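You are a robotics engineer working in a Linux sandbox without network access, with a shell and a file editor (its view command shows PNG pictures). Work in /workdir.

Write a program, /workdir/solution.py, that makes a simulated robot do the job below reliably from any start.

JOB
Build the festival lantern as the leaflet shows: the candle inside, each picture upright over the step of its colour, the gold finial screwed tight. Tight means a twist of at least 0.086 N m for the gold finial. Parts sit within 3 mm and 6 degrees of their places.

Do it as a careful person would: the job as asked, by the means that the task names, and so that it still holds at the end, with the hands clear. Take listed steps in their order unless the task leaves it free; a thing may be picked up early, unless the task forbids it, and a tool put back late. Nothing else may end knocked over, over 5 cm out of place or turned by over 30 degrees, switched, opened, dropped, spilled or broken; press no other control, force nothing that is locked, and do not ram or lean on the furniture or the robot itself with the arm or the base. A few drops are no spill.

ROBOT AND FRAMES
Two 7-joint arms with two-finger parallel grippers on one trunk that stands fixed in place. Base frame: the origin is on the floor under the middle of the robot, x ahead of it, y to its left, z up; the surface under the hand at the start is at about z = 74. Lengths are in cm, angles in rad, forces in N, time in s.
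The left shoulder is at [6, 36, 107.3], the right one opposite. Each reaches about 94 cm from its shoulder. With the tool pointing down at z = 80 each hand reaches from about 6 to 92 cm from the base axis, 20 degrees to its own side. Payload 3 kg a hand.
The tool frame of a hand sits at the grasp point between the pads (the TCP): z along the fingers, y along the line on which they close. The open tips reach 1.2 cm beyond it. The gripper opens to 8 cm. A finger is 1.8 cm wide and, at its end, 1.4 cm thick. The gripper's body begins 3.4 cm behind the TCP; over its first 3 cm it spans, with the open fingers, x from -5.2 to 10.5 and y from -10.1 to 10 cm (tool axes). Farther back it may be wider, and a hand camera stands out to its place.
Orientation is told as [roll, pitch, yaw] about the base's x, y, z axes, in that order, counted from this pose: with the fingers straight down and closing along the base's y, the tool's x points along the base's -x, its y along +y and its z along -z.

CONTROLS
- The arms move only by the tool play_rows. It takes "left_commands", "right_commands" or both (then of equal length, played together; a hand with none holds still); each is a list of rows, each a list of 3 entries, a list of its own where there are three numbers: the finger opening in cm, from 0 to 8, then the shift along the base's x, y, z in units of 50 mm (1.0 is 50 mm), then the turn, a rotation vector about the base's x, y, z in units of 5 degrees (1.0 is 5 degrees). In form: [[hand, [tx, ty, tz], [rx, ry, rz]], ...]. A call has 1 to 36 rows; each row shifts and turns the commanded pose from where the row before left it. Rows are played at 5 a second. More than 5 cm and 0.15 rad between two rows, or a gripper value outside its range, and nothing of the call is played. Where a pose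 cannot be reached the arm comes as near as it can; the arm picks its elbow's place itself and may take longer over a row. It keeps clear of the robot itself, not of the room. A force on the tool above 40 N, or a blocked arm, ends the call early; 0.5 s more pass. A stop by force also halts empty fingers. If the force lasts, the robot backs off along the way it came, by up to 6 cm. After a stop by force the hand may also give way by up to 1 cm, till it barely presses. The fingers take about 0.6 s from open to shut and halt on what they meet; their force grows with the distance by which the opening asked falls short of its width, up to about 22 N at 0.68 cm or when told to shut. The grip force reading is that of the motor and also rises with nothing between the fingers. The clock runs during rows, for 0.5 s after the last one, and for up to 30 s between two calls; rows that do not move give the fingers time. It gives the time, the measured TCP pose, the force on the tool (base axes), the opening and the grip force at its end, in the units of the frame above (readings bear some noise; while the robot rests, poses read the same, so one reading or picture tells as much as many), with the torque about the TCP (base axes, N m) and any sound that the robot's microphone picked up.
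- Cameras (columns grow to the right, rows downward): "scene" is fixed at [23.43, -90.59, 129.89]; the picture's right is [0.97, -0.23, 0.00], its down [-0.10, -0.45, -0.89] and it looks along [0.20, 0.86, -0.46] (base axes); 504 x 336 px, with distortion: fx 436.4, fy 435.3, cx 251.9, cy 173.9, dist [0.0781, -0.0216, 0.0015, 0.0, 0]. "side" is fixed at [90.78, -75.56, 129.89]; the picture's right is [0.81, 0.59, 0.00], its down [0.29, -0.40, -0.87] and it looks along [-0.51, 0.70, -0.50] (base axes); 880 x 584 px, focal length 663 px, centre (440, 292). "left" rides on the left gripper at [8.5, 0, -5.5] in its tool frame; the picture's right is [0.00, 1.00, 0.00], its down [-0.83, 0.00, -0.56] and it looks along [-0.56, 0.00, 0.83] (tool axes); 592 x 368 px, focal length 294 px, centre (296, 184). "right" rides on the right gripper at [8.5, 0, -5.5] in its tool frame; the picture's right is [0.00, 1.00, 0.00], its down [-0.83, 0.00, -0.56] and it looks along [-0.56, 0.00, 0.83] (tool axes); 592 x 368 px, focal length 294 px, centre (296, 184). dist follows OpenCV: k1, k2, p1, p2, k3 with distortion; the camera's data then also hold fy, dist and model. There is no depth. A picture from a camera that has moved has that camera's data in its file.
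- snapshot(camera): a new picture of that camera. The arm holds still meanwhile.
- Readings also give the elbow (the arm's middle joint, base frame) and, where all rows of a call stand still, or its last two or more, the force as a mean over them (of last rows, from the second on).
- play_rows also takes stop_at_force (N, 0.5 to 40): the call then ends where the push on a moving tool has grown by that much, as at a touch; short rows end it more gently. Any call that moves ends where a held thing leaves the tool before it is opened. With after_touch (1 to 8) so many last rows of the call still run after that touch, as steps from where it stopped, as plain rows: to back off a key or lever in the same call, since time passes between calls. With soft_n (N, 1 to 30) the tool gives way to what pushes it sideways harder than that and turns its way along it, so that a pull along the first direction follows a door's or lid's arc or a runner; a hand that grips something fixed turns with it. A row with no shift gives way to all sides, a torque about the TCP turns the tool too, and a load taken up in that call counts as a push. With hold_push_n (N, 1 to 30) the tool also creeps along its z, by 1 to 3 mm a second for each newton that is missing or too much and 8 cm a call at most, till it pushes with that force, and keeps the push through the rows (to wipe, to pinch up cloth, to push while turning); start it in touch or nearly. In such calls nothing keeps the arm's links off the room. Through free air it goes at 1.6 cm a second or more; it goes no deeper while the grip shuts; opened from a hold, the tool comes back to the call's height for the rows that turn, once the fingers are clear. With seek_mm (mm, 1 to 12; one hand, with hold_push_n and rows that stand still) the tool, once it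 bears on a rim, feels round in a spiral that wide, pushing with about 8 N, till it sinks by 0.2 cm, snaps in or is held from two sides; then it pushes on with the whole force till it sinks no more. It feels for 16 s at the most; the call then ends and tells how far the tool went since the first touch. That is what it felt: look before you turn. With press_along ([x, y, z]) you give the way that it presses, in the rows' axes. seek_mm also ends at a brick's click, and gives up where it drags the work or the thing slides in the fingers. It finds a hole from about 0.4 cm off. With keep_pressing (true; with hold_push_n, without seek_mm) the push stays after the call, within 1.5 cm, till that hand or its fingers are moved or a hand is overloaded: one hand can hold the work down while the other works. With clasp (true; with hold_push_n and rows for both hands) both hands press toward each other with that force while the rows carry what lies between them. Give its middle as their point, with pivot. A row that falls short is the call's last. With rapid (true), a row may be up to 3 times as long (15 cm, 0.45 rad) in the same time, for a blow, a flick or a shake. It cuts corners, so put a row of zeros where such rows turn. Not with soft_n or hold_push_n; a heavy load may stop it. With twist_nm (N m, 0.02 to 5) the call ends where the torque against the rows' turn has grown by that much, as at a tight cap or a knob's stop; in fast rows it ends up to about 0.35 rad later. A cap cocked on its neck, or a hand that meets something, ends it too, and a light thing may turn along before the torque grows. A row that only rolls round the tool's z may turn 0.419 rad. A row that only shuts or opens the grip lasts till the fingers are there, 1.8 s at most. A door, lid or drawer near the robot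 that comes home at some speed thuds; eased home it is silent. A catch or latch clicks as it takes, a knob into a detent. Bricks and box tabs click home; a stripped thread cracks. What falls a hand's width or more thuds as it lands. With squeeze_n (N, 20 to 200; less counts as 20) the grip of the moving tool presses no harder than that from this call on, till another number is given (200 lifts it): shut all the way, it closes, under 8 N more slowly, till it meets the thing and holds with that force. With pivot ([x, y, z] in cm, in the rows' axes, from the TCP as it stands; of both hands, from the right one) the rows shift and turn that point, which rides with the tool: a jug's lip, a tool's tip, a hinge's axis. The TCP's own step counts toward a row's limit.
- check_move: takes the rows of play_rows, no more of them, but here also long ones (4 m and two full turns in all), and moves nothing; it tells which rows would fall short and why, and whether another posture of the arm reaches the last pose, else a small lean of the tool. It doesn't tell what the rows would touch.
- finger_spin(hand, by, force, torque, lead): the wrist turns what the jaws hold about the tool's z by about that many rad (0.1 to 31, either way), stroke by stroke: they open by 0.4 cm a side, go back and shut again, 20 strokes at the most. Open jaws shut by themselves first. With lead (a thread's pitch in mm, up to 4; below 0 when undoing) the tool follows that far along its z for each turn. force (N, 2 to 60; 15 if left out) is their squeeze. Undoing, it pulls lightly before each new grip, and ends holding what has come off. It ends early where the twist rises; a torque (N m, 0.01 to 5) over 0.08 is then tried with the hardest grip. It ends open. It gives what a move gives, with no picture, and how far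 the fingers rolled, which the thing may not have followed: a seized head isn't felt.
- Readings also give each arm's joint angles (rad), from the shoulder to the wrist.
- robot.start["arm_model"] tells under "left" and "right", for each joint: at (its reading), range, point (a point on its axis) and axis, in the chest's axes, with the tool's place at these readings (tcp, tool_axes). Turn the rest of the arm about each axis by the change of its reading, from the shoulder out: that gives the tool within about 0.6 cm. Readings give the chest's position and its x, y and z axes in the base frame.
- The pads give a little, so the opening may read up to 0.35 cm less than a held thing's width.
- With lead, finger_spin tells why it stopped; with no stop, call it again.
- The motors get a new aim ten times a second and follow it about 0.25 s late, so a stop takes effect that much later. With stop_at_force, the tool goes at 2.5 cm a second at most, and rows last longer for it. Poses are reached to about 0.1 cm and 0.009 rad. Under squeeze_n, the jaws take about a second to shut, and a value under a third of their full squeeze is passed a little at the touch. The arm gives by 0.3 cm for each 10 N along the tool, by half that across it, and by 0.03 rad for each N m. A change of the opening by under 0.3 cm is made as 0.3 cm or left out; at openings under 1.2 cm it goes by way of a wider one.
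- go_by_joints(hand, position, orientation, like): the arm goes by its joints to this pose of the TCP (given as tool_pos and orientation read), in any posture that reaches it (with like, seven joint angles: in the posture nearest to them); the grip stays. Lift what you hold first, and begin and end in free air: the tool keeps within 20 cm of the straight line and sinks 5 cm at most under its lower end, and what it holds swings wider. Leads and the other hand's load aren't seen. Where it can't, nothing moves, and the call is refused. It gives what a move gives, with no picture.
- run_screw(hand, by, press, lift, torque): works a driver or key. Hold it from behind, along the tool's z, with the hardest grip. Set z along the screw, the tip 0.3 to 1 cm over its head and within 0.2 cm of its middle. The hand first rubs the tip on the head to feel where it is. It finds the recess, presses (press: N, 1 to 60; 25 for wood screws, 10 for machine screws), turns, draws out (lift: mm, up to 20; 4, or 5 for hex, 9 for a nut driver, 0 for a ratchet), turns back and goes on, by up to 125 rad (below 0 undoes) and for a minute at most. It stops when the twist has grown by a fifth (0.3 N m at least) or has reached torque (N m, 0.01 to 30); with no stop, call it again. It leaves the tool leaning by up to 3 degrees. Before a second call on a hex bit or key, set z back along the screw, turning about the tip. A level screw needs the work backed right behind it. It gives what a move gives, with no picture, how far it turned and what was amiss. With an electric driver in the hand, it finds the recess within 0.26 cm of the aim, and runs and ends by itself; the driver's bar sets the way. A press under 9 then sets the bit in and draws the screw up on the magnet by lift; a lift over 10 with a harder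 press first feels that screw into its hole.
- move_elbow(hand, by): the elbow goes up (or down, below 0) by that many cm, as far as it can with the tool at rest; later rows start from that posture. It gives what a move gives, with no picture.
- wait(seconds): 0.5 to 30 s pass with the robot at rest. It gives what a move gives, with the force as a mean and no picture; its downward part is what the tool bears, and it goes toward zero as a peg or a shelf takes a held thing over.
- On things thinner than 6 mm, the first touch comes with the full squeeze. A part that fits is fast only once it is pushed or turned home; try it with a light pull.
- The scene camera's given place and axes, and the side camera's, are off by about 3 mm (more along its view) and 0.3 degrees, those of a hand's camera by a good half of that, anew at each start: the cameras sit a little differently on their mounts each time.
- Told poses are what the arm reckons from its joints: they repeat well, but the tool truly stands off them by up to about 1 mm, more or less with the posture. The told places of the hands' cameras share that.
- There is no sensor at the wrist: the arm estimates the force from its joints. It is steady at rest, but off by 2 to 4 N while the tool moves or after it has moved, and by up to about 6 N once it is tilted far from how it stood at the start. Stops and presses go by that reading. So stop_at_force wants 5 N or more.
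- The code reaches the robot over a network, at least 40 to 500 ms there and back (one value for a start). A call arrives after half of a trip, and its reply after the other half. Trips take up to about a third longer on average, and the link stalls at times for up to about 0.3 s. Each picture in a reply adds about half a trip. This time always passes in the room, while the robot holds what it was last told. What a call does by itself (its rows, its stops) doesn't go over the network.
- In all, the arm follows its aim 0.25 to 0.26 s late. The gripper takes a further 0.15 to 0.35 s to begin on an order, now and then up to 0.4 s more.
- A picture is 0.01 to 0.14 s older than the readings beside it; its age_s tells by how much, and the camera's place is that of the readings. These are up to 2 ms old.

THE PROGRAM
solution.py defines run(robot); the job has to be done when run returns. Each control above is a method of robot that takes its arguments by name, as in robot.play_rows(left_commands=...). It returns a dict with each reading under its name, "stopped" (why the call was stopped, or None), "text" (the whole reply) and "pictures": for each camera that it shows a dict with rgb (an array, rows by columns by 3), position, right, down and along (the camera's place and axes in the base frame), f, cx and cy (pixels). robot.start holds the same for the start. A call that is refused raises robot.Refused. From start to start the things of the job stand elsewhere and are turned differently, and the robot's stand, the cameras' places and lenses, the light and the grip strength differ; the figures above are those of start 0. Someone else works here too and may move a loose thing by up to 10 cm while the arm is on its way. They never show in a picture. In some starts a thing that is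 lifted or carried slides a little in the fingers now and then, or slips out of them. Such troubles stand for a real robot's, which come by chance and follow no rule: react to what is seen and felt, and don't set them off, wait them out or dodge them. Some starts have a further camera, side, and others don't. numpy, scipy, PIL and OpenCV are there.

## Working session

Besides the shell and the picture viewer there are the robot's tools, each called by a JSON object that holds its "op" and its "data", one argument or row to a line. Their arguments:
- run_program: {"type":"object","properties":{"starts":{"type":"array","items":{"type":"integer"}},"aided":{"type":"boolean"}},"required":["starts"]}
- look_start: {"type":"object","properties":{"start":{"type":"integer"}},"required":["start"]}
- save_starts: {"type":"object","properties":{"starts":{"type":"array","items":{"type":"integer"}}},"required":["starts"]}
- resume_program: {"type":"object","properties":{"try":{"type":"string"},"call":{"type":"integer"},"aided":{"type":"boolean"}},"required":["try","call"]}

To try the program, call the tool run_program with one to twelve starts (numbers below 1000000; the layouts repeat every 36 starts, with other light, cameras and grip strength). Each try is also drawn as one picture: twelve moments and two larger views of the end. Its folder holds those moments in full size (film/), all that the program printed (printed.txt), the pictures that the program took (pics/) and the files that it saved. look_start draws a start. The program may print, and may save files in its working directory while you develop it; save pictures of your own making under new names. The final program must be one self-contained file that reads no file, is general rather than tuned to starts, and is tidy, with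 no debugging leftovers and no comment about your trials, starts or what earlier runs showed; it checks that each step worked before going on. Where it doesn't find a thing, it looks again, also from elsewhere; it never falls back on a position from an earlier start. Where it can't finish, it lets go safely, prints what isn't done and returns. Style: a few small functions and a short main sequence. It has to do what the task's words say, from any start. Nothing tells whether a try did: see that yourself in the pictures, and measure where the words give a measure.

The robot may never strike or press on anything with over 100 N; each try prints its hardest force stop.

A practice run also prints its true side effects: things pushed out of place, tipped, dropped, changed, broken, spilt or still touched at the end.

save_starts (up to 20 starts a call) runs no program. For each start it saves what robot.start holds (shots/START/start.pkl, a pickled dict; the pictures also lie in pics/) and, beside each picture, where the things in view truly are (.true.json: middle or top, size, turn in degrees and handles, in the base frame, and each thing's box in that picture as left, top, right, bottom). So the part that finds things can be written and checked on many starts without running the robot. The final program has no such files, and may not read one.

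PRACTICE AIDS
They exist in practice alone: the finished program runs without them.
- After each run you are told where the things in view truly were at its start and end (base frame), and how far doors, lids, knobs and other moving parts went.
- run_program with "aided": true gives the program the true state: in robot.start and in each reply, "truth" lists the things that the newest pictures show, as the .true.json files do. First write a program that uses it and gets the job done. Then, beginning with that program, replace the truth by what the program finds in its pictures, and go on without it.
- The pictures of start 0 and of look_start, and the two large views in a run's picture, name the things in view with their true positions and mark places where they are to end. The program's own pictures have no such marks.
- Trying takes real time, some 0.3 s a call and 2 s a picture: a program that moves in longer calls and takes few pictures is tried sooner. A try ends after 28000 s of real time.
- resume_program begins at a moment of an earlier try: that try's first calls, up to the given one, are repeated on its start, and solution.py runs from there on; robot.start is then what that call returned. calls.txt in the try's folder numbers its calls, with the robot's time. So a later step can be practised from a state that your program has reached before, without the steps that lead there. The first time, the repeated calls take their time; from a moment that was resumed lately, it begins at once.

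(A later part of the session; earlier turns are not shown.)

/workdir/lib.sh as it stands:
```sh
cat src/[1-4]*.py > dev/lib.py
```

```bash
cd /workdir && ls && wc -l src/* dev/*.py && cat mk.sh res.sh && cat src/1_geometry.py
```

```text
dev
lib.sh
log.txt
mk.sh
pics
res.sh
runs
shots
solution.py
src
src_030
start0
   284 src/1_geometry.py
   271 src/2_vision.py
   126 src/3_arm.py
   486 src/4_job.py
    33 dev/base.py
    13 dev/cams.py
    97 dev/dbg.py
    59 dev/dims.py
    35 dev/dims2.py
    27 dev/dims3.py
   118 dev/e1.py
   105 dev/e2.py
    12 dev/ed.py
    11 dev/fake.py
     6 dev/hd.py
    13 dev/inhand.py
  1167 dev/lib.py
    11 dev/m.py
    11 dev/mont.py
    19 dev/off.py
    19 dev/pancrop.py
    26 dev/resurvey.py
    31 dev/sh.py
    21 dev/summ.py
    18 dev/t1.py
     8 dev/t2.py
    30 dev/t3.py
    17 dev/t4.py
    29 dev/t5.py
     9 dev/t6.py
     5 dev/t7.py
    15 dev/t_a.py
    14 dev/t_res.py
     4 dev/t_run.py
     9 dev/t_survey.py
    12 dev/tv.py
   122 dev/vis.py
    12 dev/x.py
    14 dev/z.py
  3319 total
cat src/[1-4]*.py dev/dbg.py ${1:-dev/t_run.py} > solution.py
sh lib.sh
# res.sh run ckpt [tail]: builds a dev program that resumes from a checkpoint
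sh lib.sh
cat src/[1-4]*.py dev/dbg.py > solution.py
python - "$1" "$2" >> solution.py <<'PY'
import sys,glob,base64
f=glob.glob(f'runs/{sys.argv[1]}*')[0]+f'/ck{int(sys.argv[2]):04d}.pkl'
am=glob.glob('shots/0/start.pkl')[0]
print(f"_CK={base64.b64encode(open(f,'rb').read())!r}")
PY
cat ${3:-dev/t_res.py} >> solution.py
"""Builds the festival lantern with two arms, guided by the cameras on the hands.

Lengths are in cm and angles in rad. A pose is a 4 x 4 matrix; a part's own
frame has its origin under its middle and z up.
"""
from collections import Counter
from copy import copy
from dataclasses import dataclass
from functools import cache
from itertools import cycle, product

import cv2
import numpy as np
from numpy.linalg import inv, norm
from scipy.optimize import least_squares
from scipy.spatial import ConvexHull
from scipy.spatial.transform import Rotation

TABLE, BOARD, RACK = 74.0, 75.2, 76.7  # heights of their tops
QUARTER = np.pi / 2
ROUND = 12  # so many turns are tried for a round part


class Setback(Exception):
    """A step did not work out; the job may look again and retry."""


# ---------------------------------------------------------------- geometry

def pose(shift=(0, 0, 0), turn=(0, 0, 0)):
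    result = np.eye(4)
    result[:3, :3] = Rotation.from_rotvec(np.array(turn, float)).as_matrix()
    result[:3, 3] = shift
    return result


def spin(angle):
    return pose(turn=(0, 0, angle))


def pitch(angle):
    return pose(turn=(0, angle, 0))


def roll(angle):
    return pose(turn=(angle, 0, 0))


def up(height):
    return pose((0, 0, height))


def put(frame, points):
    return np.asarray(points) @ frame[:3, :3].T + frame[:3, 3]


def turn_of(frame):
    return Rotation.from_matrix(frame[:3, :3]).as_rotvec()


def tilt_of(frame):
    return np.arccos(np.clip(frame[2, 2], -1, 1))


def lean_and_yaw(frame):
    """Splits a rotation into a turn about the vertical and a lean after it."""
    hinge = np.cross((0, 0, 1), frame[:3, 2])
    lean = hinge / (norm(hinge) + 1e-12) * tilt_of(frame)
    level = pose(turn=-lean) @ frame
    return lean, np.arctan2(level[1, 0], level[0, 0])


def wrap(angle, period=2 * np.pi):
    return (angle + period / 2) % period - period / 2


def box(colour, xs, ys, zs):
    return [(colour, np.array(list(product(xs, ys, zs)), float))]


def lathe(colour, *profile, sides=24):
    angles = (np.arange(sides) + 0.5) * 2 * np.pi / sides
    return [(colour, np.array([(r * np.cos(a), r * np.sin(a), z)
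                               for r, z in profile for a in angles]))]


def pyramid(colour, *profile):
    return lathe(colour, *[(half * np.sqrt(2), z) for half, z in profile], sides=4)


def moved(frame, solids):
    return [(colour, put(frame, corners)) for colour, corners in solids]


def around(solids, count=4):
    return sum((moved(spin(k * 2 * np.pi / count), solids) for k in range(count)), [])


def tube(colour, inner, outer, zs):
    return around(box(colour, (inner, outer), (-outer, outer), zs))


class Shape:
    """Coloured convex solids with points along the edges of the sharp ones."""

    def __init__(self, sharp, rounded=(), fewest=1):
        self.sharp, self.rounded = sharp, rounded
        self.solids = solids = [*sharp, *rounded]
        hulls = [ConvexHull(corners) for _, corners in solids]
        self.colours = np.array([colour for colour, _ in solids])
        self.planes = [np.unique(hull.equations.round(6), axis=0) for hull in hulls]
        self.corners = np.vstack([corners for _, corners in solids])
        self.low, self.high = self.corners.min(0), self.corners.max(0)
        self.middle = (self.low + self.high) / 2
        samples = [(*sample, hull.points.mean(0), [k] * 3)
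                   for k, hull in enumerate(hulls[:len(sharp)]) for sample in self.along_edges(hull, fewest)]
        samples = np.array(samples)
        samples = samples[self.on_surface(samples)].transpose(1, 0, 2)
        self.points, self.tangents, self.face_a, self.face_b, self.centres, owners = samples
        self.hues = self.colours[owners[:, 0].astype(int)]

    @staticmethod
    def along_edges(hull, fewest):
        for i, neighbours in enumerate(hull.neighbors):
            for j in neighbours[neighbours > i]:
                a, b = hull.equations[[i, j], :3]
                if a @ b < 0.9999:
                    p, q = hull.points[np.intersect1d(hull.simplices[i], hull.simplices[j])]
                    count = max(fewest, round(5 * np.sqrt(norm(q - p))))
                    for k in range(count):
                        yield p + (q - p) * (k + 0.5) / count, (q - p) / norm(q - p), a, b

    def on_surface(self, samples):
        """Tells which edge points are not on a seam between solids of one colour."""
        points, _, a, b, _, owners = samples.transpose(1, 0, 2)
        owners = owners[:, 0].astype(int)
        free = np.ones(len(points), bool)
        for k, planes in enumerate(self.planes):
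            kin = (self.colours[owners] == self.colours[k]) & (owners != k)
            for way in (a + b, a - b, b - a):
                free &= ~kin | (((points + 0.01 * way) @ planes[:, :3].T + planes[:, 3]).max(1) > 0)
        return free

    def hides(self, eye, points, hues=None):
        """Tells which points lie behind the shape, or behind solids of their own hue."""
        rays = eye - points
        lengths = norm(rays, axis=1)
        off_line = norm(np.cross(rays, eye - self.middle), axis=1) / lengths
        near = off_line < norm(self.high - self.middle)
        hidden = np.zeros(len(points), bool)
        for colour, planes in zip(self.colours, self.planes):
            k = np.flatnonzero(near if hues is None else near & (hues == colour))
            if len(k):
                rate = rays[k] @ planes[:, :3].T + 1e-12
                crossing = -(points[k] @ planes[:, :3].T + planes[:, 3] + 0.005) / rate
                enter = np.where(rate < 0, crossing, 0).max(1).clip(0)
                leave = np.where(rate > 0, crossing, 1).min(1).clip(None, 1)
                hidden[k] |= (leave - enter) * lengths[k] > 0.01
        return hidden

    def edges_facing(self, eye, creases):
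        """Gives the points on the solids' outlines, and on their creases if asked."""
        rays = (eye - self.points) / norm(eye - self.points, axis=1, keepdims=True)
        a, b = (rays * self.face_a).sum(1), (rays * self.face_b).sum(1)
        sharp = (self.face_a * self.face_b).sum(1) < 0.85
        return np.flatnonzero((a * b < 0) | ((np.minimum(a, b) > 0.1) & sharp & creases))


# ---------------------------------------------------------------- the kit

SIDES = ('yellow', 'blue', 'orange', 'purple')  # the steps, anticlockwise from the plinth's -y
FLOOR, SILL, POST_LENGTH, EAVES = 1.4, 2.4, 12.4, 14.3


def plinth_shape():
    sockets = around(moved(pose((5, 5, 0)), tube('brown', 1.065, 1.4, (FLOOR, SILL))))
    ring = around(box('gold', (2.055, 2.3), (-0.3, 0.3), (FLOOR, 1.9)), 24)
    steps = [moved(spin(k * QUARTER), box(colour, (-3.6, 3.6), (-5.6, -4.4), (FLOOR, SILL))
                   + box(colour, (-3, 3), (-7.1, -5.6), (FLOOR, 1.9)))
             for k, colour in enumerate(SIDES)]
    return Shape(sum(steps, sockets + ring), pyramid('brown', (7.5, 0), (7.5, FLOOR)))


def post_shape():
    return Shape(pyramid('red', (0.5, 0), (0.5, POST_LENGTH))
                 + around(box('red', (0.225, 0.89), (0.225, 0.89), (0, POST_LENGTH))))


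def panel_shape(colour):
    profile = ((4.15, 0), (4.4, 0.5), (4.4, 10.5))
    corners = [(side * x, y, z) for side, y, (x, z) in product((-1, 1), (-0.15, 0.15), profile)]
    return Shape([(colour, np.array(corners))], fewest=10)


def frame_shape():
    return Shape(around(box('red', (3.5, 6.5), (3.5, 6.5), (0, 0.75)))
                 + pyramid('red', (6.48, 0.8), (6.48, 1.28)) + pyramid('red', (1.08, 1.28), (1.08, 6.98))
                 + lathe('gold', (0.3, 6.98), (0.3, 8.1), sides=12),
                 around(box('gold', (6, 6.45), (-3.5, 3.5), (0, 0.75))))


def roof_shape(half, height):
    slopes = around([('blue', np.array([(x, side * x, z) for side in (-1, 1) for x, z in
                                        ((half - 0.6, 0.1), (1.75, 0.1), (1.75, height - 1.1))]))])
    return Shape(tube('blue', 1.15, half, (0, 0.35)) + tube('blue', 1.15, 1.8, (0.35, height)), slopes)


def candle_shape():
    return Shape(lathe('cream', (1.8, 0), (1.9, 0.1), (1.9, 3.4), (1.7, 3.6))
                 + lathe('gold', (0.25, 3.6), (0.45, 4.2), (0.12, 5.35), sides=12))


def finial_shape():
    return Shape(lathe('gold', (1.7, 0), (1.7, 0.3)) + lathe('gold', (1.25, 0.3), (1.25, 1.3), (0.68, 1.75))
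                 + lathe('gold', (0.66, 1.75), (0.87, 2.2), (0.72, 2.65), (0.15, 3.2)))


@dataclass(eq=False)
class Part:
    """A piece of the kit."""
    name: str
    shape: Shape
    turns: int = 1  # in how many turns about its axis it looks the same
    seat: np.ndarray = None  # its pose in the finished lantern, in the plinth's frame
    width: float = 0  # between the fingers
    grip: float = 0  # the height at which the TCP holds it
    depth: float = 0  # how far it goes down from the first contact to its seat
    slide: float = 0  # the last bit of the way, which it slides by itself
    thread: float = 0  # the last bit of the way, which it is screwed down
    tilts: tuple = ()  # at which it may come to rest besides upright
    waists: tuple = ()  # the heights at which it may be taken when it lies
    racked: bool = False
    covers: bool = False  # in the fingers it hides its seat from the camera
    rests_on: tuple = ()
    pose: np.ndarray = None
    home: np.ndarray = None  # where it was first taken
    seated: bool = False

    def hides(self, eye, points, hues=None):
        back = inv(self.pose)
        return self.shape.hides(put(back, eye), put(back, points), hues)

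    def corners(self):
        return put(self.pose, self.shape.corners)

    def middle(self):
        return put(self.pose, self.shape.middle)

    def lies(self):
        return tilt_of(self.pose) > 0.8

    def resting(self, stance, floor):
        """Gives the pose in which the part, turned as stance, rests on a floor with its middle over the origin."""
        stance = stance @ pose(-self.shape.middle)
        return up(floor - put(stance, self.shape.corners)[:, 2].min()) @ stance


@cache
def joined(*parts):
    """Gives the shape that these parts make when they are in their seats."""
    return Shape(sum((moved(part.seat, part.shape.sharp) for part in parts), []),
                 sum((moved(part.seat, part.shape.rounded) for part in parts), []))


def make_kit():
    """Gives the plinth and the other parts in the leaflet's order."""
    plinth = Part('plinth', plinth_shape(), seat=np.eye(4))
    candle = Part('candle', candle_shape(), ROUND, up(FLOOR + 0.15), width=3.8, grip=2.8, depth=0.4,
                  tilts=(0.45, QUARTER), waists=(1.9,))
    posts = [Part('post', post_shape(), 4, spin(k * QUARTER) @ pose((5, -5, FLOOR)), width=1.8, grip=11.5, depth=1.0,
                  tilts=(0.45, 0.9, 1.33, QUARTER), waists=(8.9, 10.8), racked=True) for k in range(4)]
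    panels = [Part(f'{colour} panel', panel_shape(colour), 2, spin(k * QUARTER) @ pose((0, -5, SILL)),
                   width=0.3, grip=8.6, depth=11.4, tilts=(0.1, 0.5, 1.0, 1.35, QUARTER), racked=True,
                   rests_on=(posts[k - 1], posts[k])) for k, colour in enumerate(SIDES)]
    frame = Part('top frame', frame_shape(), 4, up(FLOOR + POST_LENGTH - 0.8), width=2.2, grip=6.0, depth=0.8,
                 tilts=(0.15,), covers=True, rests_on=posts)
    large = Part('large roof', roof_shape(7.8, 3.0), 4, up(EAVES), width=3.6, grip=3.1, depth=6.9, slide=0.45,
                 tilts=(0.15,), covers=True, rests_on=[frame])
    small = Part('small roof', roof_shape(4.6, 2.8), 4, up(EAVES + 3), width=3.6, grip=2.8, depth=3.9,
                 tilts=(0.2,), covers=True, rests_on=[frame])
    finial = Part('finial', finial_shape(), ROUND, up(EAVES + 5.8), width=2.5, grip=1.7, depth=1.1, thread=0.5,
                  tilts=(0.45, 1.94), waists=(0.15,), rests_on=[frame])
    yellow, blue, orange, purple = panels
    return plinth, [candle, *posts, purple, orange, blue, yellow, frame, large, small, finial]
```

```bash
cd /workdir && cat src/2_vision.py src/3_arm.py
```

```text
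# ---------------------------------------------------------------- seeing

DOWN = np.diag([-1.0, 1.0, -1.0, 1.0])  # the tool with its fingers straight down
MOUNT = np.array([[0, -0.8271, -0.5621, 8.5], [1, 0, 0, 0], [0, -0.5621, 0.8271, -5.5], [0, 0, 0, 1]])
COLOURS = {  # hue and its spread in degrees, range of saturation, least brightness
    'red': (3, 17, 0.37, 1, 0.08), 'orange': (28, 10, 0.45, 1, 0.2), 'gold': (45, 15, 0.42, 1, 0.12),
    'yellow': (56, 12, 0.4, 1, 0.2), 'blue': (217, 20, 0.3, 1, 0.1), 'purple': (272, 24, 0.25, 1, 0.12),
    'cream': (65, 42, 0.085, 0.4, 0.3), 'green': (152, 22, 0.25, 1, 0.1)}
BOARD_TINT = np.array([0.62, 1, 0.82])


def colour_masks(image):
    hue, saturation, value = cv2.split(cv2.cvtColor(cv2.GaussianBlur(image, (0, 0), 0.7) / 255, cv2.COLOR_RGB2HSV))
    return {name: np.float32((abs(wrap(hue - mean, 360)) < spread) & (saturation > pale)
                             & (saturation <= rich) & (value > dark))
            for name, (mean, spread, pale, rich, dark) in COLOURS.items()}


def without_cast(image):
    """Balances the colours on the green board, where enough of it shows."""
    board = image[colour_masks(image)['green'] > 0] + 1
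    if len(board) < 3000:
        return image
    return image * np.float32(np.clip(BOARD_TINT / np.median(board / board[:, 1:2], axis=0), 0.88, 1.12))


def finger_solids(gap):
    tip = box('finger', (-0.95, 0.95), (gap / 2 - 0.05, gap / 2 + 1.6), (-0.7, 1.05))[0][1]
    root = box('finger', (-1.25, 1.25), (gap / 2 + 0.6, gap / 2 + 2.9), (-3.4, -2.2))[0][1]
    return around([('finger', tip), ('finger', np.vstack([tip[tip[:, 2] < 0], root]))], 2)


class View:
    """A picture from a hand, with the camera's pose and a mask for each colour."""

    def __init__(self, picture, gap, correction):
        axes = np.column_stack([picture[key] for key in ('right', 'down', 'along')])
        self.told = pose(picture['position'], Rotation.from_matrix(axes).as_rotvec())
        self.camera = self.told @ correction
        self.tool = self.told @ inv(MOUNT)
        self.focal = picture['f']
        self.centre = np.array([picture['cx'], picture['cy']]) - 0.5
        self.image = np.asarray(picture['rgb'], np.float32)
        self.masks = colour_masks(without_cast(self.image))
        self.clear = np.zeros(self.image.shape[:2], np.float32)
        self.clear[3:-3, 3:-3] = 1
        self.blank(self.clear, [put(self.tool, corners) for _, corners in finger_solids(gap)])

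    def blank(self, mask, solids, margin=1):
        for corners in solids:
            outline = cv2.convexHull(np.int32(self.project(corners).round()))
            cv2.fillConvexPoly(mask, outline, 0)
            cv2.polylines(mask, [outline], True, 0, margin)

    def without(self, parts):
        """Gives the view with the colours of these parts rubbed out."""
        view = copy(self)
        view.masks = {hue: mask.copy() for hue, mask in self.masks.items()}
        for part in parts:
            for hue in set(part.shape.colours) & set(COLOURS):
                solids = [put(part.pose, corners) for colour, corners in part.shape.solids if colour == hue]
                for mask in {'gold': ('gold', 'yellow'), 'yellow': ('gold', 'yellow')}.get(hue, [hue]):
                    view.blank(view.masks[mask], solids, 5)
        return view

    def project(self, points):
        return self.pixels_of(put(inv(self.camera), points))

    def pixels_of(self, local):
        return local[..., :2] / np.maximum(local[..., 2:], 0.5) * self.focal + self.centre

    def far_points(self, pixels):
        return put(self.camera, np.insert((pixels - self.centre) / self.focal, 2, 1, axis=-1) * 100)


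def sample(image, pixels):
    return cv2.remap(image, np.float32(pixels), None, cv2.INTER_LINEAR, borderMode=cv2.BORDER_REPLICATE)


def visible_edges(view, part, scene, creases):
    """Gives a part's edge points that show in a view, their pixels and their outward normals."""
    shape, eye = part.shape, view.camera[:3, 3]
    index = shape.edges_facing(put(inv(part.pose), eye), creases)
    points = put(part.pose, shape.points[index])
    pixels = view.project(points)
    along = view.project(points + 0.01 * shape.tangents[index] @ part.pose[:3, :3].T) - pixels
    normals = along[:, ::-1] * (1, -1) / (norm(along, axis=1, keepdims=True) + 1e-12)
    outward = pixels - view.project(put(part.pose, shape.centres[index]))
    normals *= np.sign((normals * outward).sum(1, keepdims=True))
    shows = sample(view.clear, pixels[None])[0] > 0.99
    if part.racked and tilt_of(part.pose) < 0.3:
        shows &= points[:, 2] > RACK
    for thing in {part, *scene}:
        shows[shows] = ~thing.hides(eye, points[shows])
        if not creases:
            beside = view.far_points(pixels[shows] + 2.5 * normals[shows])
            shows[shows] = ~thing.hides(eye, beside, shape.hues[index[shows]])
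    if not creases:
        shows &= np.isin(shape.hues[index], list(COLOURS))
    return index[shows], pixels[shows], normals[shows]


def nearest_edges(view, part, scene, stage):
    """Looks across each edge for where the part's colour ends, or else for a step in the picture.

    Gives the edge points, their normals, and the places found along these (NaN for none),
    both scaled so that a miss of 1 is the stage's whole reach.
    """
    by_colour, width, reach = stage
    reach = max(reach, min(30, width * view.focal / norm(part.middle() - view.camera[:3, 3])))
    index, pixels, normals = visible_edges(view, part, scene, not by_colour)
    if not len(index):
        return np.zeros((0, 3)), normals, np.zeros(0)
    steps = np.arange(-reach - 1.5, reach + 1.6, 0.5)
    lines = pixels[:, None] + steps[:, None] * normals[:, None]
    if by_colour:
        hues = part.shape.hues[index]
        profile = sum(sample(view.masks[hue], lines) * (hues == hue)[:, None] for hue in set(hues))
        slope, least = profile[:, :-3] - profile[:, 3:], 0.5
    else:
        along = normals[:, None, ::-1] * (1, -1)
        profile = sum(sample(view.image, lines + k * along) for k in (-1.2, 0, 1.2)) / 3
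        slope, least = norm(profile[:, 3:] - profile[:, :-3], axis=2), 8
    before, at, after = slope[:, :-2], slope[:, 1:-1], slope[:, 2:]
    peaks = (at >= before) & (at > after) & (at > least) & (at > 0.25 * at.max(1, keepdims=True))
    peaks &= sample(view.clear, lines)[:, 2:-3] > 0.99
    offsets = steps[1:-4] + 0.75 + 0.25 * (before - after) / np.minimum(before - 2 * at + after, -1e-6)
    offsets = np.where(peaks, offsets, np.inf)
    best = offsets[np.arange(len(index)), abs(offsets).argmin(1)]
    places = np.where(np.isfinite(best), best + (pixels * normals).sum(1), np.nan)
    return part.shape.points[index], normals / reach, places / reach


def misses(views, edges, frame, swell=0):
    """Gives how far each edge point is off if its part stands at frame and shows swell pixels too wide."""
    return np.concatenate([(view.project(put(frame, points)) * normals).sum(1) + swell * norm(normals, axis=1) - places
                           for view, (points, normals, places) in zip(views, edges)])


def settle(errors_of, change):
    """Finds the change, in units of its spread, that best removes the errors, outliers aside."""
    def residuals(change):
        errors = 4 * errors_of(change)
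        errors = errors[np.isfinite(errors)]
        return np.r_[np.sign(errors) * np.sqrt(np.log1p(errors ** 2) * min(1, 100 / (len(errors) + 1))), change]

    return least_squares(residuals, change, method='lm', ftol=1e-4).x


OUTLINE = ((True, 0.9, 8), (True, 0.5, 5), (True, 0.25, 3.5))  # by colour, reach in cm, least reach in pixels
CREASES = ((False, 0.9, 8), (False, 0.4, 5))
DETAIL = ((False, 0, 4), (False, 0, 2.5), (False, 0, 1.5))


def fit(part, views, scene, spread, stages=OUTLINE + DETAIL, expected=None, pivot=None):
    """Moves a part onto its edges in the views.

    spread tells how far it may be from its expected pose, along its axes and turned about the pivot.
    """
    expected = part.pose if expected is None else expected
    about = expected @ (pose(part.shape.middle) if pivot is None else pivot)
    local, change = inv(about) @ expected, np.zeros(7)

    def placed(change):
        return about @ pose(*(change[:6] * spread).reshape(2, 3)) @ local

    for stage in stages:
        edges = [nearest_edges(view, part, scene, stage) for view in views]
        change = settle(lambda change: misses(views, edges, placed(change), 0.3 * change[6]), change)
        part.pose = placed(change)


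def outline_match(part, views, scene, stage=(True, 0.16, 3)):
    """Gives the share of the part's outline that shows where it should, and how long that outline is."""
    edges = [nearest_edges(view, part, scene, stage) for view in views]
    errors = misses(views, edges, part.pose)
    return (abs(errors) < 0.75).sum() / (len(errors) + 5), len(errors)


def find_correction(view, gap):
    """Works out from the outer edges of the dark finger pads how the camera truly sits on its hand."""
    grey = np.log(cv2.GaussianBlur(view.image.mean(2), (0, 0), 0.7) + 5)
    edge = np.vstack([np.linspace((0.84, 0.935, -0.39), (0.84, 0.935, 0.73), 12),
                      np.linspace((0.63, 0.825, -0.56), (-0.69, 0.825, -0.56), 12)]) + (0, gap / 2, 0)
    points = put(inv(MOUNT), np.vstack([edge, edge * (1, -1, 1)]))
    outward, best = np.sign(points[:, :1]) * (1.2, 0), np.zeros(3)
    for step in (0.045, 0.006):
        shifts = best + step * np.mgrid[-15:16, -15:16, -15:16].reshape(3, -1).T
        pixels = view.pixels_of(points - shifts[:, None])
        best = shifts[(sample(grey, pixels + outward) - sample(grey, pixels - outward)).sum(1).argmax()]
    return pose(best)


def probes(shape, count=40):
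    """Gives points just inside a shape and points beside it, their hues, and +1 or -1 for which."""
    random = np.random.default_rng(0)
    index = random.choice(np.flatnonzero(np.isin(shape.hues, list(COLOURS))), count)
    inside = shape.points[index] + np.clip(0.5 * (shape.centres - shape.points)[index], -0.4, 0.4)
    ways = random.normal(size=(count, 2))
    beside = np.c_[ways / abs(ways / (shape.high[:2] + 0.9)).max(1, keepdims=True), inside[:, 2]]
    return np.stack([inside, beside], 1).reshape(-1, 3), shape.hues[index].repeat(2), np.tile([1, -1], count)


def colour_match(views, places, points, hues, signs):
    """Tells for each place how well the probes' colours show if the probes are shifted there."""
    total, seen = 0, 1 + len(points) / 4
    for view in views:
        pixels = view.project(places[:, None] + points)
        clear = sample(view.clear, pixels)
        seen = seen + clear.sum(1) / 2
        for hue in set(hues):
            k = hues == hue
            total = total + (sample(view.masks[hue], pixels[:, k]) * clear[:, k]) @ signs[k]
    return total / seen


def likely_poses(part, views, stances, places, count):
    """Gives the few distinct poses at which the part's colours show best."""
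    points, hues, signs = probes(part.shape)
    ranked = []
    for stance in stances:
        turned = put(stance, points)
        rough = colour_match(views, places, turned[:12], hues[:12], signs[:12])
        short_list = places[np.argsort(-rough)[:400]]
        scores = colour_match(views, short_list, turned, hues, signs)
        ranked += [(scores[k], pose(short_list[k]) @ stance) for k in np.argsort(-scores)[:30]]
    poses = []
    for _, frame in sorted(ranked, key=lambda entry: -entry[0]):
        if len(poses) < count and all(norm((frame - other)[:3]) > 1.2 for other in poses):
            poses.append(frame)
    return poses


def stances_of(part, upset):
    """Gives the ways in which a part stands on the board, or if it is upset, those in which it leans or lies."""
    count = 1 if part.turns == ROUND else 24 // part.turns
    upright = [up(BOARD) @ spin(k * np.pi / 12) for k in range(count)]
    if not upset:
        return upright
    yaws = np.arange(0, 6.2, np.pi / (6 if part.turns == ROUND else 12))
    floors = (BOARD, TABLE) if part.turns == ROUND else (BOARD - 0.3,)
    return [up(TABLE - BOARD) @ stance for stance in upright] + [
        part.resting(spin(yaw) @ roll(tilt), floor) for yaw, tilt, floor in product(yaws, part.tilts, floors)]


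def spread_of(slack, upset):
    """Gives how far a loose part may be off a guess that is good to about slack."""
    return np.array([slack, slack, 0.7, 0.2, 0.2, 0.2] if upset else [slack, slack, 0.07, 0.004, 0.004, 0.2])


def search(part, views, scene, near=None):
    """Finds a part near a point, or anywhere on the table, and gives how well it matches (0 to 2)."""
    step = 1.0 if part.shape.high[:2].min() > 2 else 0.5
    places = np.mgrid[16:88:step, -52:54:step, :1].reshape(3, -1).T
    if near is not None:
        places = places[norm((places - near)[:, :2], axis=1) < 12]
    rest = [view.without(other for other in scene if other is not part) for view in views]
    points, hues, signs = probes(part.shape)
    results, known = [], [] if part.pose is None else [part.pose]
    for upset in (False, True):
        for part.pose in known + likely_poses(part, rest, stances_of(part, upset), places, 6 if upset else 3):
            fit(part, rest, scene, spread_of(1, upset), OUTLINE + OUTLINE[-1:])
            colours = colour_match(rest, np.zeros((1, 3)), put(part.pose, points), hues, signs)[0]
            results.append((outline_match(part, rest, scene)[0] + colours - 0.05 * upset, part.pose, upset))
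        score, part.pose, upset = max(results, key=lambda result: result[0])
        if score > 1.25 and near is None and part.turns != ROUND:
            break
    fit(part, views, scene, spread_of(0.2, upset), DETAIL)
    return score


# ---------------------------------------------------------------- moving

class Arm:
    """One arm with its gripper and camera."""

    def __init__(self, robot, side):
        self.robot, self.side, self.readings = robot, side, robot.start
        self.sign = 1 if side == 'left' else -1
        self.shoulder = np.add(robot.start['chest position'], robot.start['arm_model'][side]['point'][1])
        self.opening = 8.0
        self.correction = np.eye(4)  # from the camera's told pose to its true one
        self.load = self.source = None  # the part in the fingers, and where it was taken
        self.grasp = self.hold = None  # the tool's pose in its frame as meant, and its pose in the tool's as seen

    def read(self, name):
        return np.array(self.readings[f'{self.side}_{name}'])

    def tool(self):
        turn = Rotation.from_euler('xyz', self.read('orientation')).as_rotvec()
        return pose(self.read('tool_pos'), turn) @ DOWN

    def coordinates(self, tool):
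        """Gives position, lean and yaw, the yaw unwound as the wrist can take it."""
        lean, yaw = lean_and_yaw(tool @ DOWN)
        easy = self.easy_yaw(tool[:3, 3])
        return np.r_[tool[:3, 3], lean, easy + wrap(yaw - easy)]

    def easy_yaw(self, point):
        x, y, _ = point - self.shoulder
        return np.arctan2(y, x) - self.sign * np.pi / 4

    def waypoints(self, path, step, turn_step=0.12):
        frames = [path[0]]
        for a, b in zip(map(self.coordinates, path), map(self.coordinates, path[1:])):
            turn = norm(b[3:6] - a[3:6]) + abs(b[6] - a[6])
            count = int(np.ceil(max(norm(b[:3] - a[:3]) / step, turn / turn_step, 1e-6)))
            frames += [pose(c[:3], c[3:6]) @ spin(c[6]) @ DOWN for c in np.linspace(a, b, count + 1)[1:]]
        return frames

    def rows(self, path, *steps):
        frames = self.waypoints(path, *steps)
        return [[self.opening, list((b - a)[:3, 3] / 5), list(np.degrees(turn_of(b @ inv(a))) / 5)]
                for a, b in zip(frames, frames[1:])]

    def strain(self, tool):
        """Rates how awkward a pose is for the arm; above about 15 it is hardly in reach."""
        stretch = norm(self.wrist(tool) - self.shoulder)
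        twist = self.coordinates(tool)[6] - self.easy_yaw(tool[:3, 3])
        return ((max(stretch - 62, 0) / 2.2) ** 2 + (max(28 - stretch, 0) / 3) ** 2 + (twist / 1.5) ** 4
                + (tilt_of(tool @ DOWN) / 0.4) ** 2 + (max(-self.sign * (tool[1, 3] + 3) - 6, 0) / 4) ** 2)

    def wrist(self, tool):
        """Gives the middle of the wrist, which stands off the tool's axis toward the shoulder."""
        flange = put(tool, (0, 0, -20.7))
        aside = np.cross(np.cross(tool[:3, 2], self.shoulder - flange), tool[:3, 2])
        return flange + 8.8 * aside / norm(aside)

    def clearance(self, tool, boxes, balls):
        """Gives the least distance from the wrist and from boxes that ride on the tool to the balls and the board."""
        local, wrist = put(inv(tool), balls[:, :3])[:, None], self.wrist(tool)
        gaps = norm(np.maximum(np.maximum(boxes[:, 0] - local, local - boxes[:, 1]), 0), axis=2) - balls[:, 3:]
        floors = tool[2, 3] + (boxes * tool[2, :3]).min(1).sum(1) - BOARD
        floors[:2] += BOARD - TABLE + 0.3  # the tips may reach beside the board
        return min(gaps.min(), floors.min(), norm(balls[balls[:, 3] < 2, :3] - wrist, axis=1).min() - 7.5, wrist[2] - BOARD - 7.5)

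    def foot(self):
        """Gives balls (x, y, z, radius) that fill the arm below its shoulder."""
        return np.insert(np.linspace(self.shoulder * (1, 1, 0) + (0, 0, TABLE), self.shoulder, 9), 3, 9, axis=1)

    def play(self, rows, **options):
        """Plays the rows and tells whether they ran to their end."""
        for k in range(0, len(rows), 36):
            self.readings = self.robot.play_rows(**{f'{self.side}_commands': rows[k:k + 36]}, **options)
            if self.load and self.read('finger_gap') < max(self.load.width - 0.6, 0.1):
                part, self.load = self.load, None
                part.pose = self.tool() @ self.hold
                raise Setback(f'the {part.name} left the fingers')
            if self.readings['stopped']:
                return False
        return True

    def move(self, *path, step=4.0, start=None, **options):
        return self.play(self.rows([self.tool() if start is None else start, *path], step), **options)

    def can_follow(self, *path):
        rows = self.rows([self.tool(), *path], 30, 0.7)
        return 'short' not in self.robot.check_move(**{f'{self.side}_commands': rows})['text']

    def raise_elbow(self):
        """Brings the elbow back up if it has drifted out to the side."""
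        across = np.cross(self.wrist(self.tool()) - self.shoulder, (0, 0, 1))
        if abs((self.read('elbow') - self.shoulder) @ across) > 9 * norm(across):
            self.readings = self.robot.move_elbow(hand=self.side, by=20)

    def grip(self, opening):
        self.opening = opening
        self.play([[opening, [0, 0, 0], [0, 0, 0]]] * 2)

    def screw(self, twist):
        """Turns what stands between the fingers clockwise, stroke by stroke; gives why it stopped, if it did."""
        self.readings = self.robot.finger_spin(hand=self.side, by=25, force=15, torque=twist, lead=1)
        return self.readings['stopped']

    def look(self):
        picture = self.robot.snapshot(camera=self.side)['pictures'][self.side]
        return View(picture, float(self.read('finger_gap')), self.correction)

    def calibrate(self):
        self.correction = find_correction(self.look(), float(self.read('finger_gap')))


def camera_at(point, yaw, slant):
    """Gives the tool pose that puts the camera at point, its view slant off the vertical."""
    tool = spin(yaw) @ pitch(np.arcsin(-MOUNT[0, 2]) - slant) @ DOWN
    return pose(point - tool[:3, :3] @ MOUNT[:3, 3]) @ tool


def hand_boxes(opening):
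    """Gives boxes (lowest and highest corner) that hold the hand, in the tool's frame."""
    half = opening / 2
    return np.array([[(-1, half, -1), (1, half + 1.45, 1.2)], [(-1, -half - 1.45, -1), (1, -half, 1.2)],
                     [(-1.2, half, -3.4), (1.2, half + 2.7, -1)], [(-1.2, -half - 2.7, -3.4), (1.2, -half, -1)],
                     [(-3.1, -10.2, -12), (3.1, 10.2, -3.4)], [(-5.2, -1.8, -12), (10.5, 1.8, -3.5)],
                     [(-7, -7, -32), (7, 7, -12)]])
```

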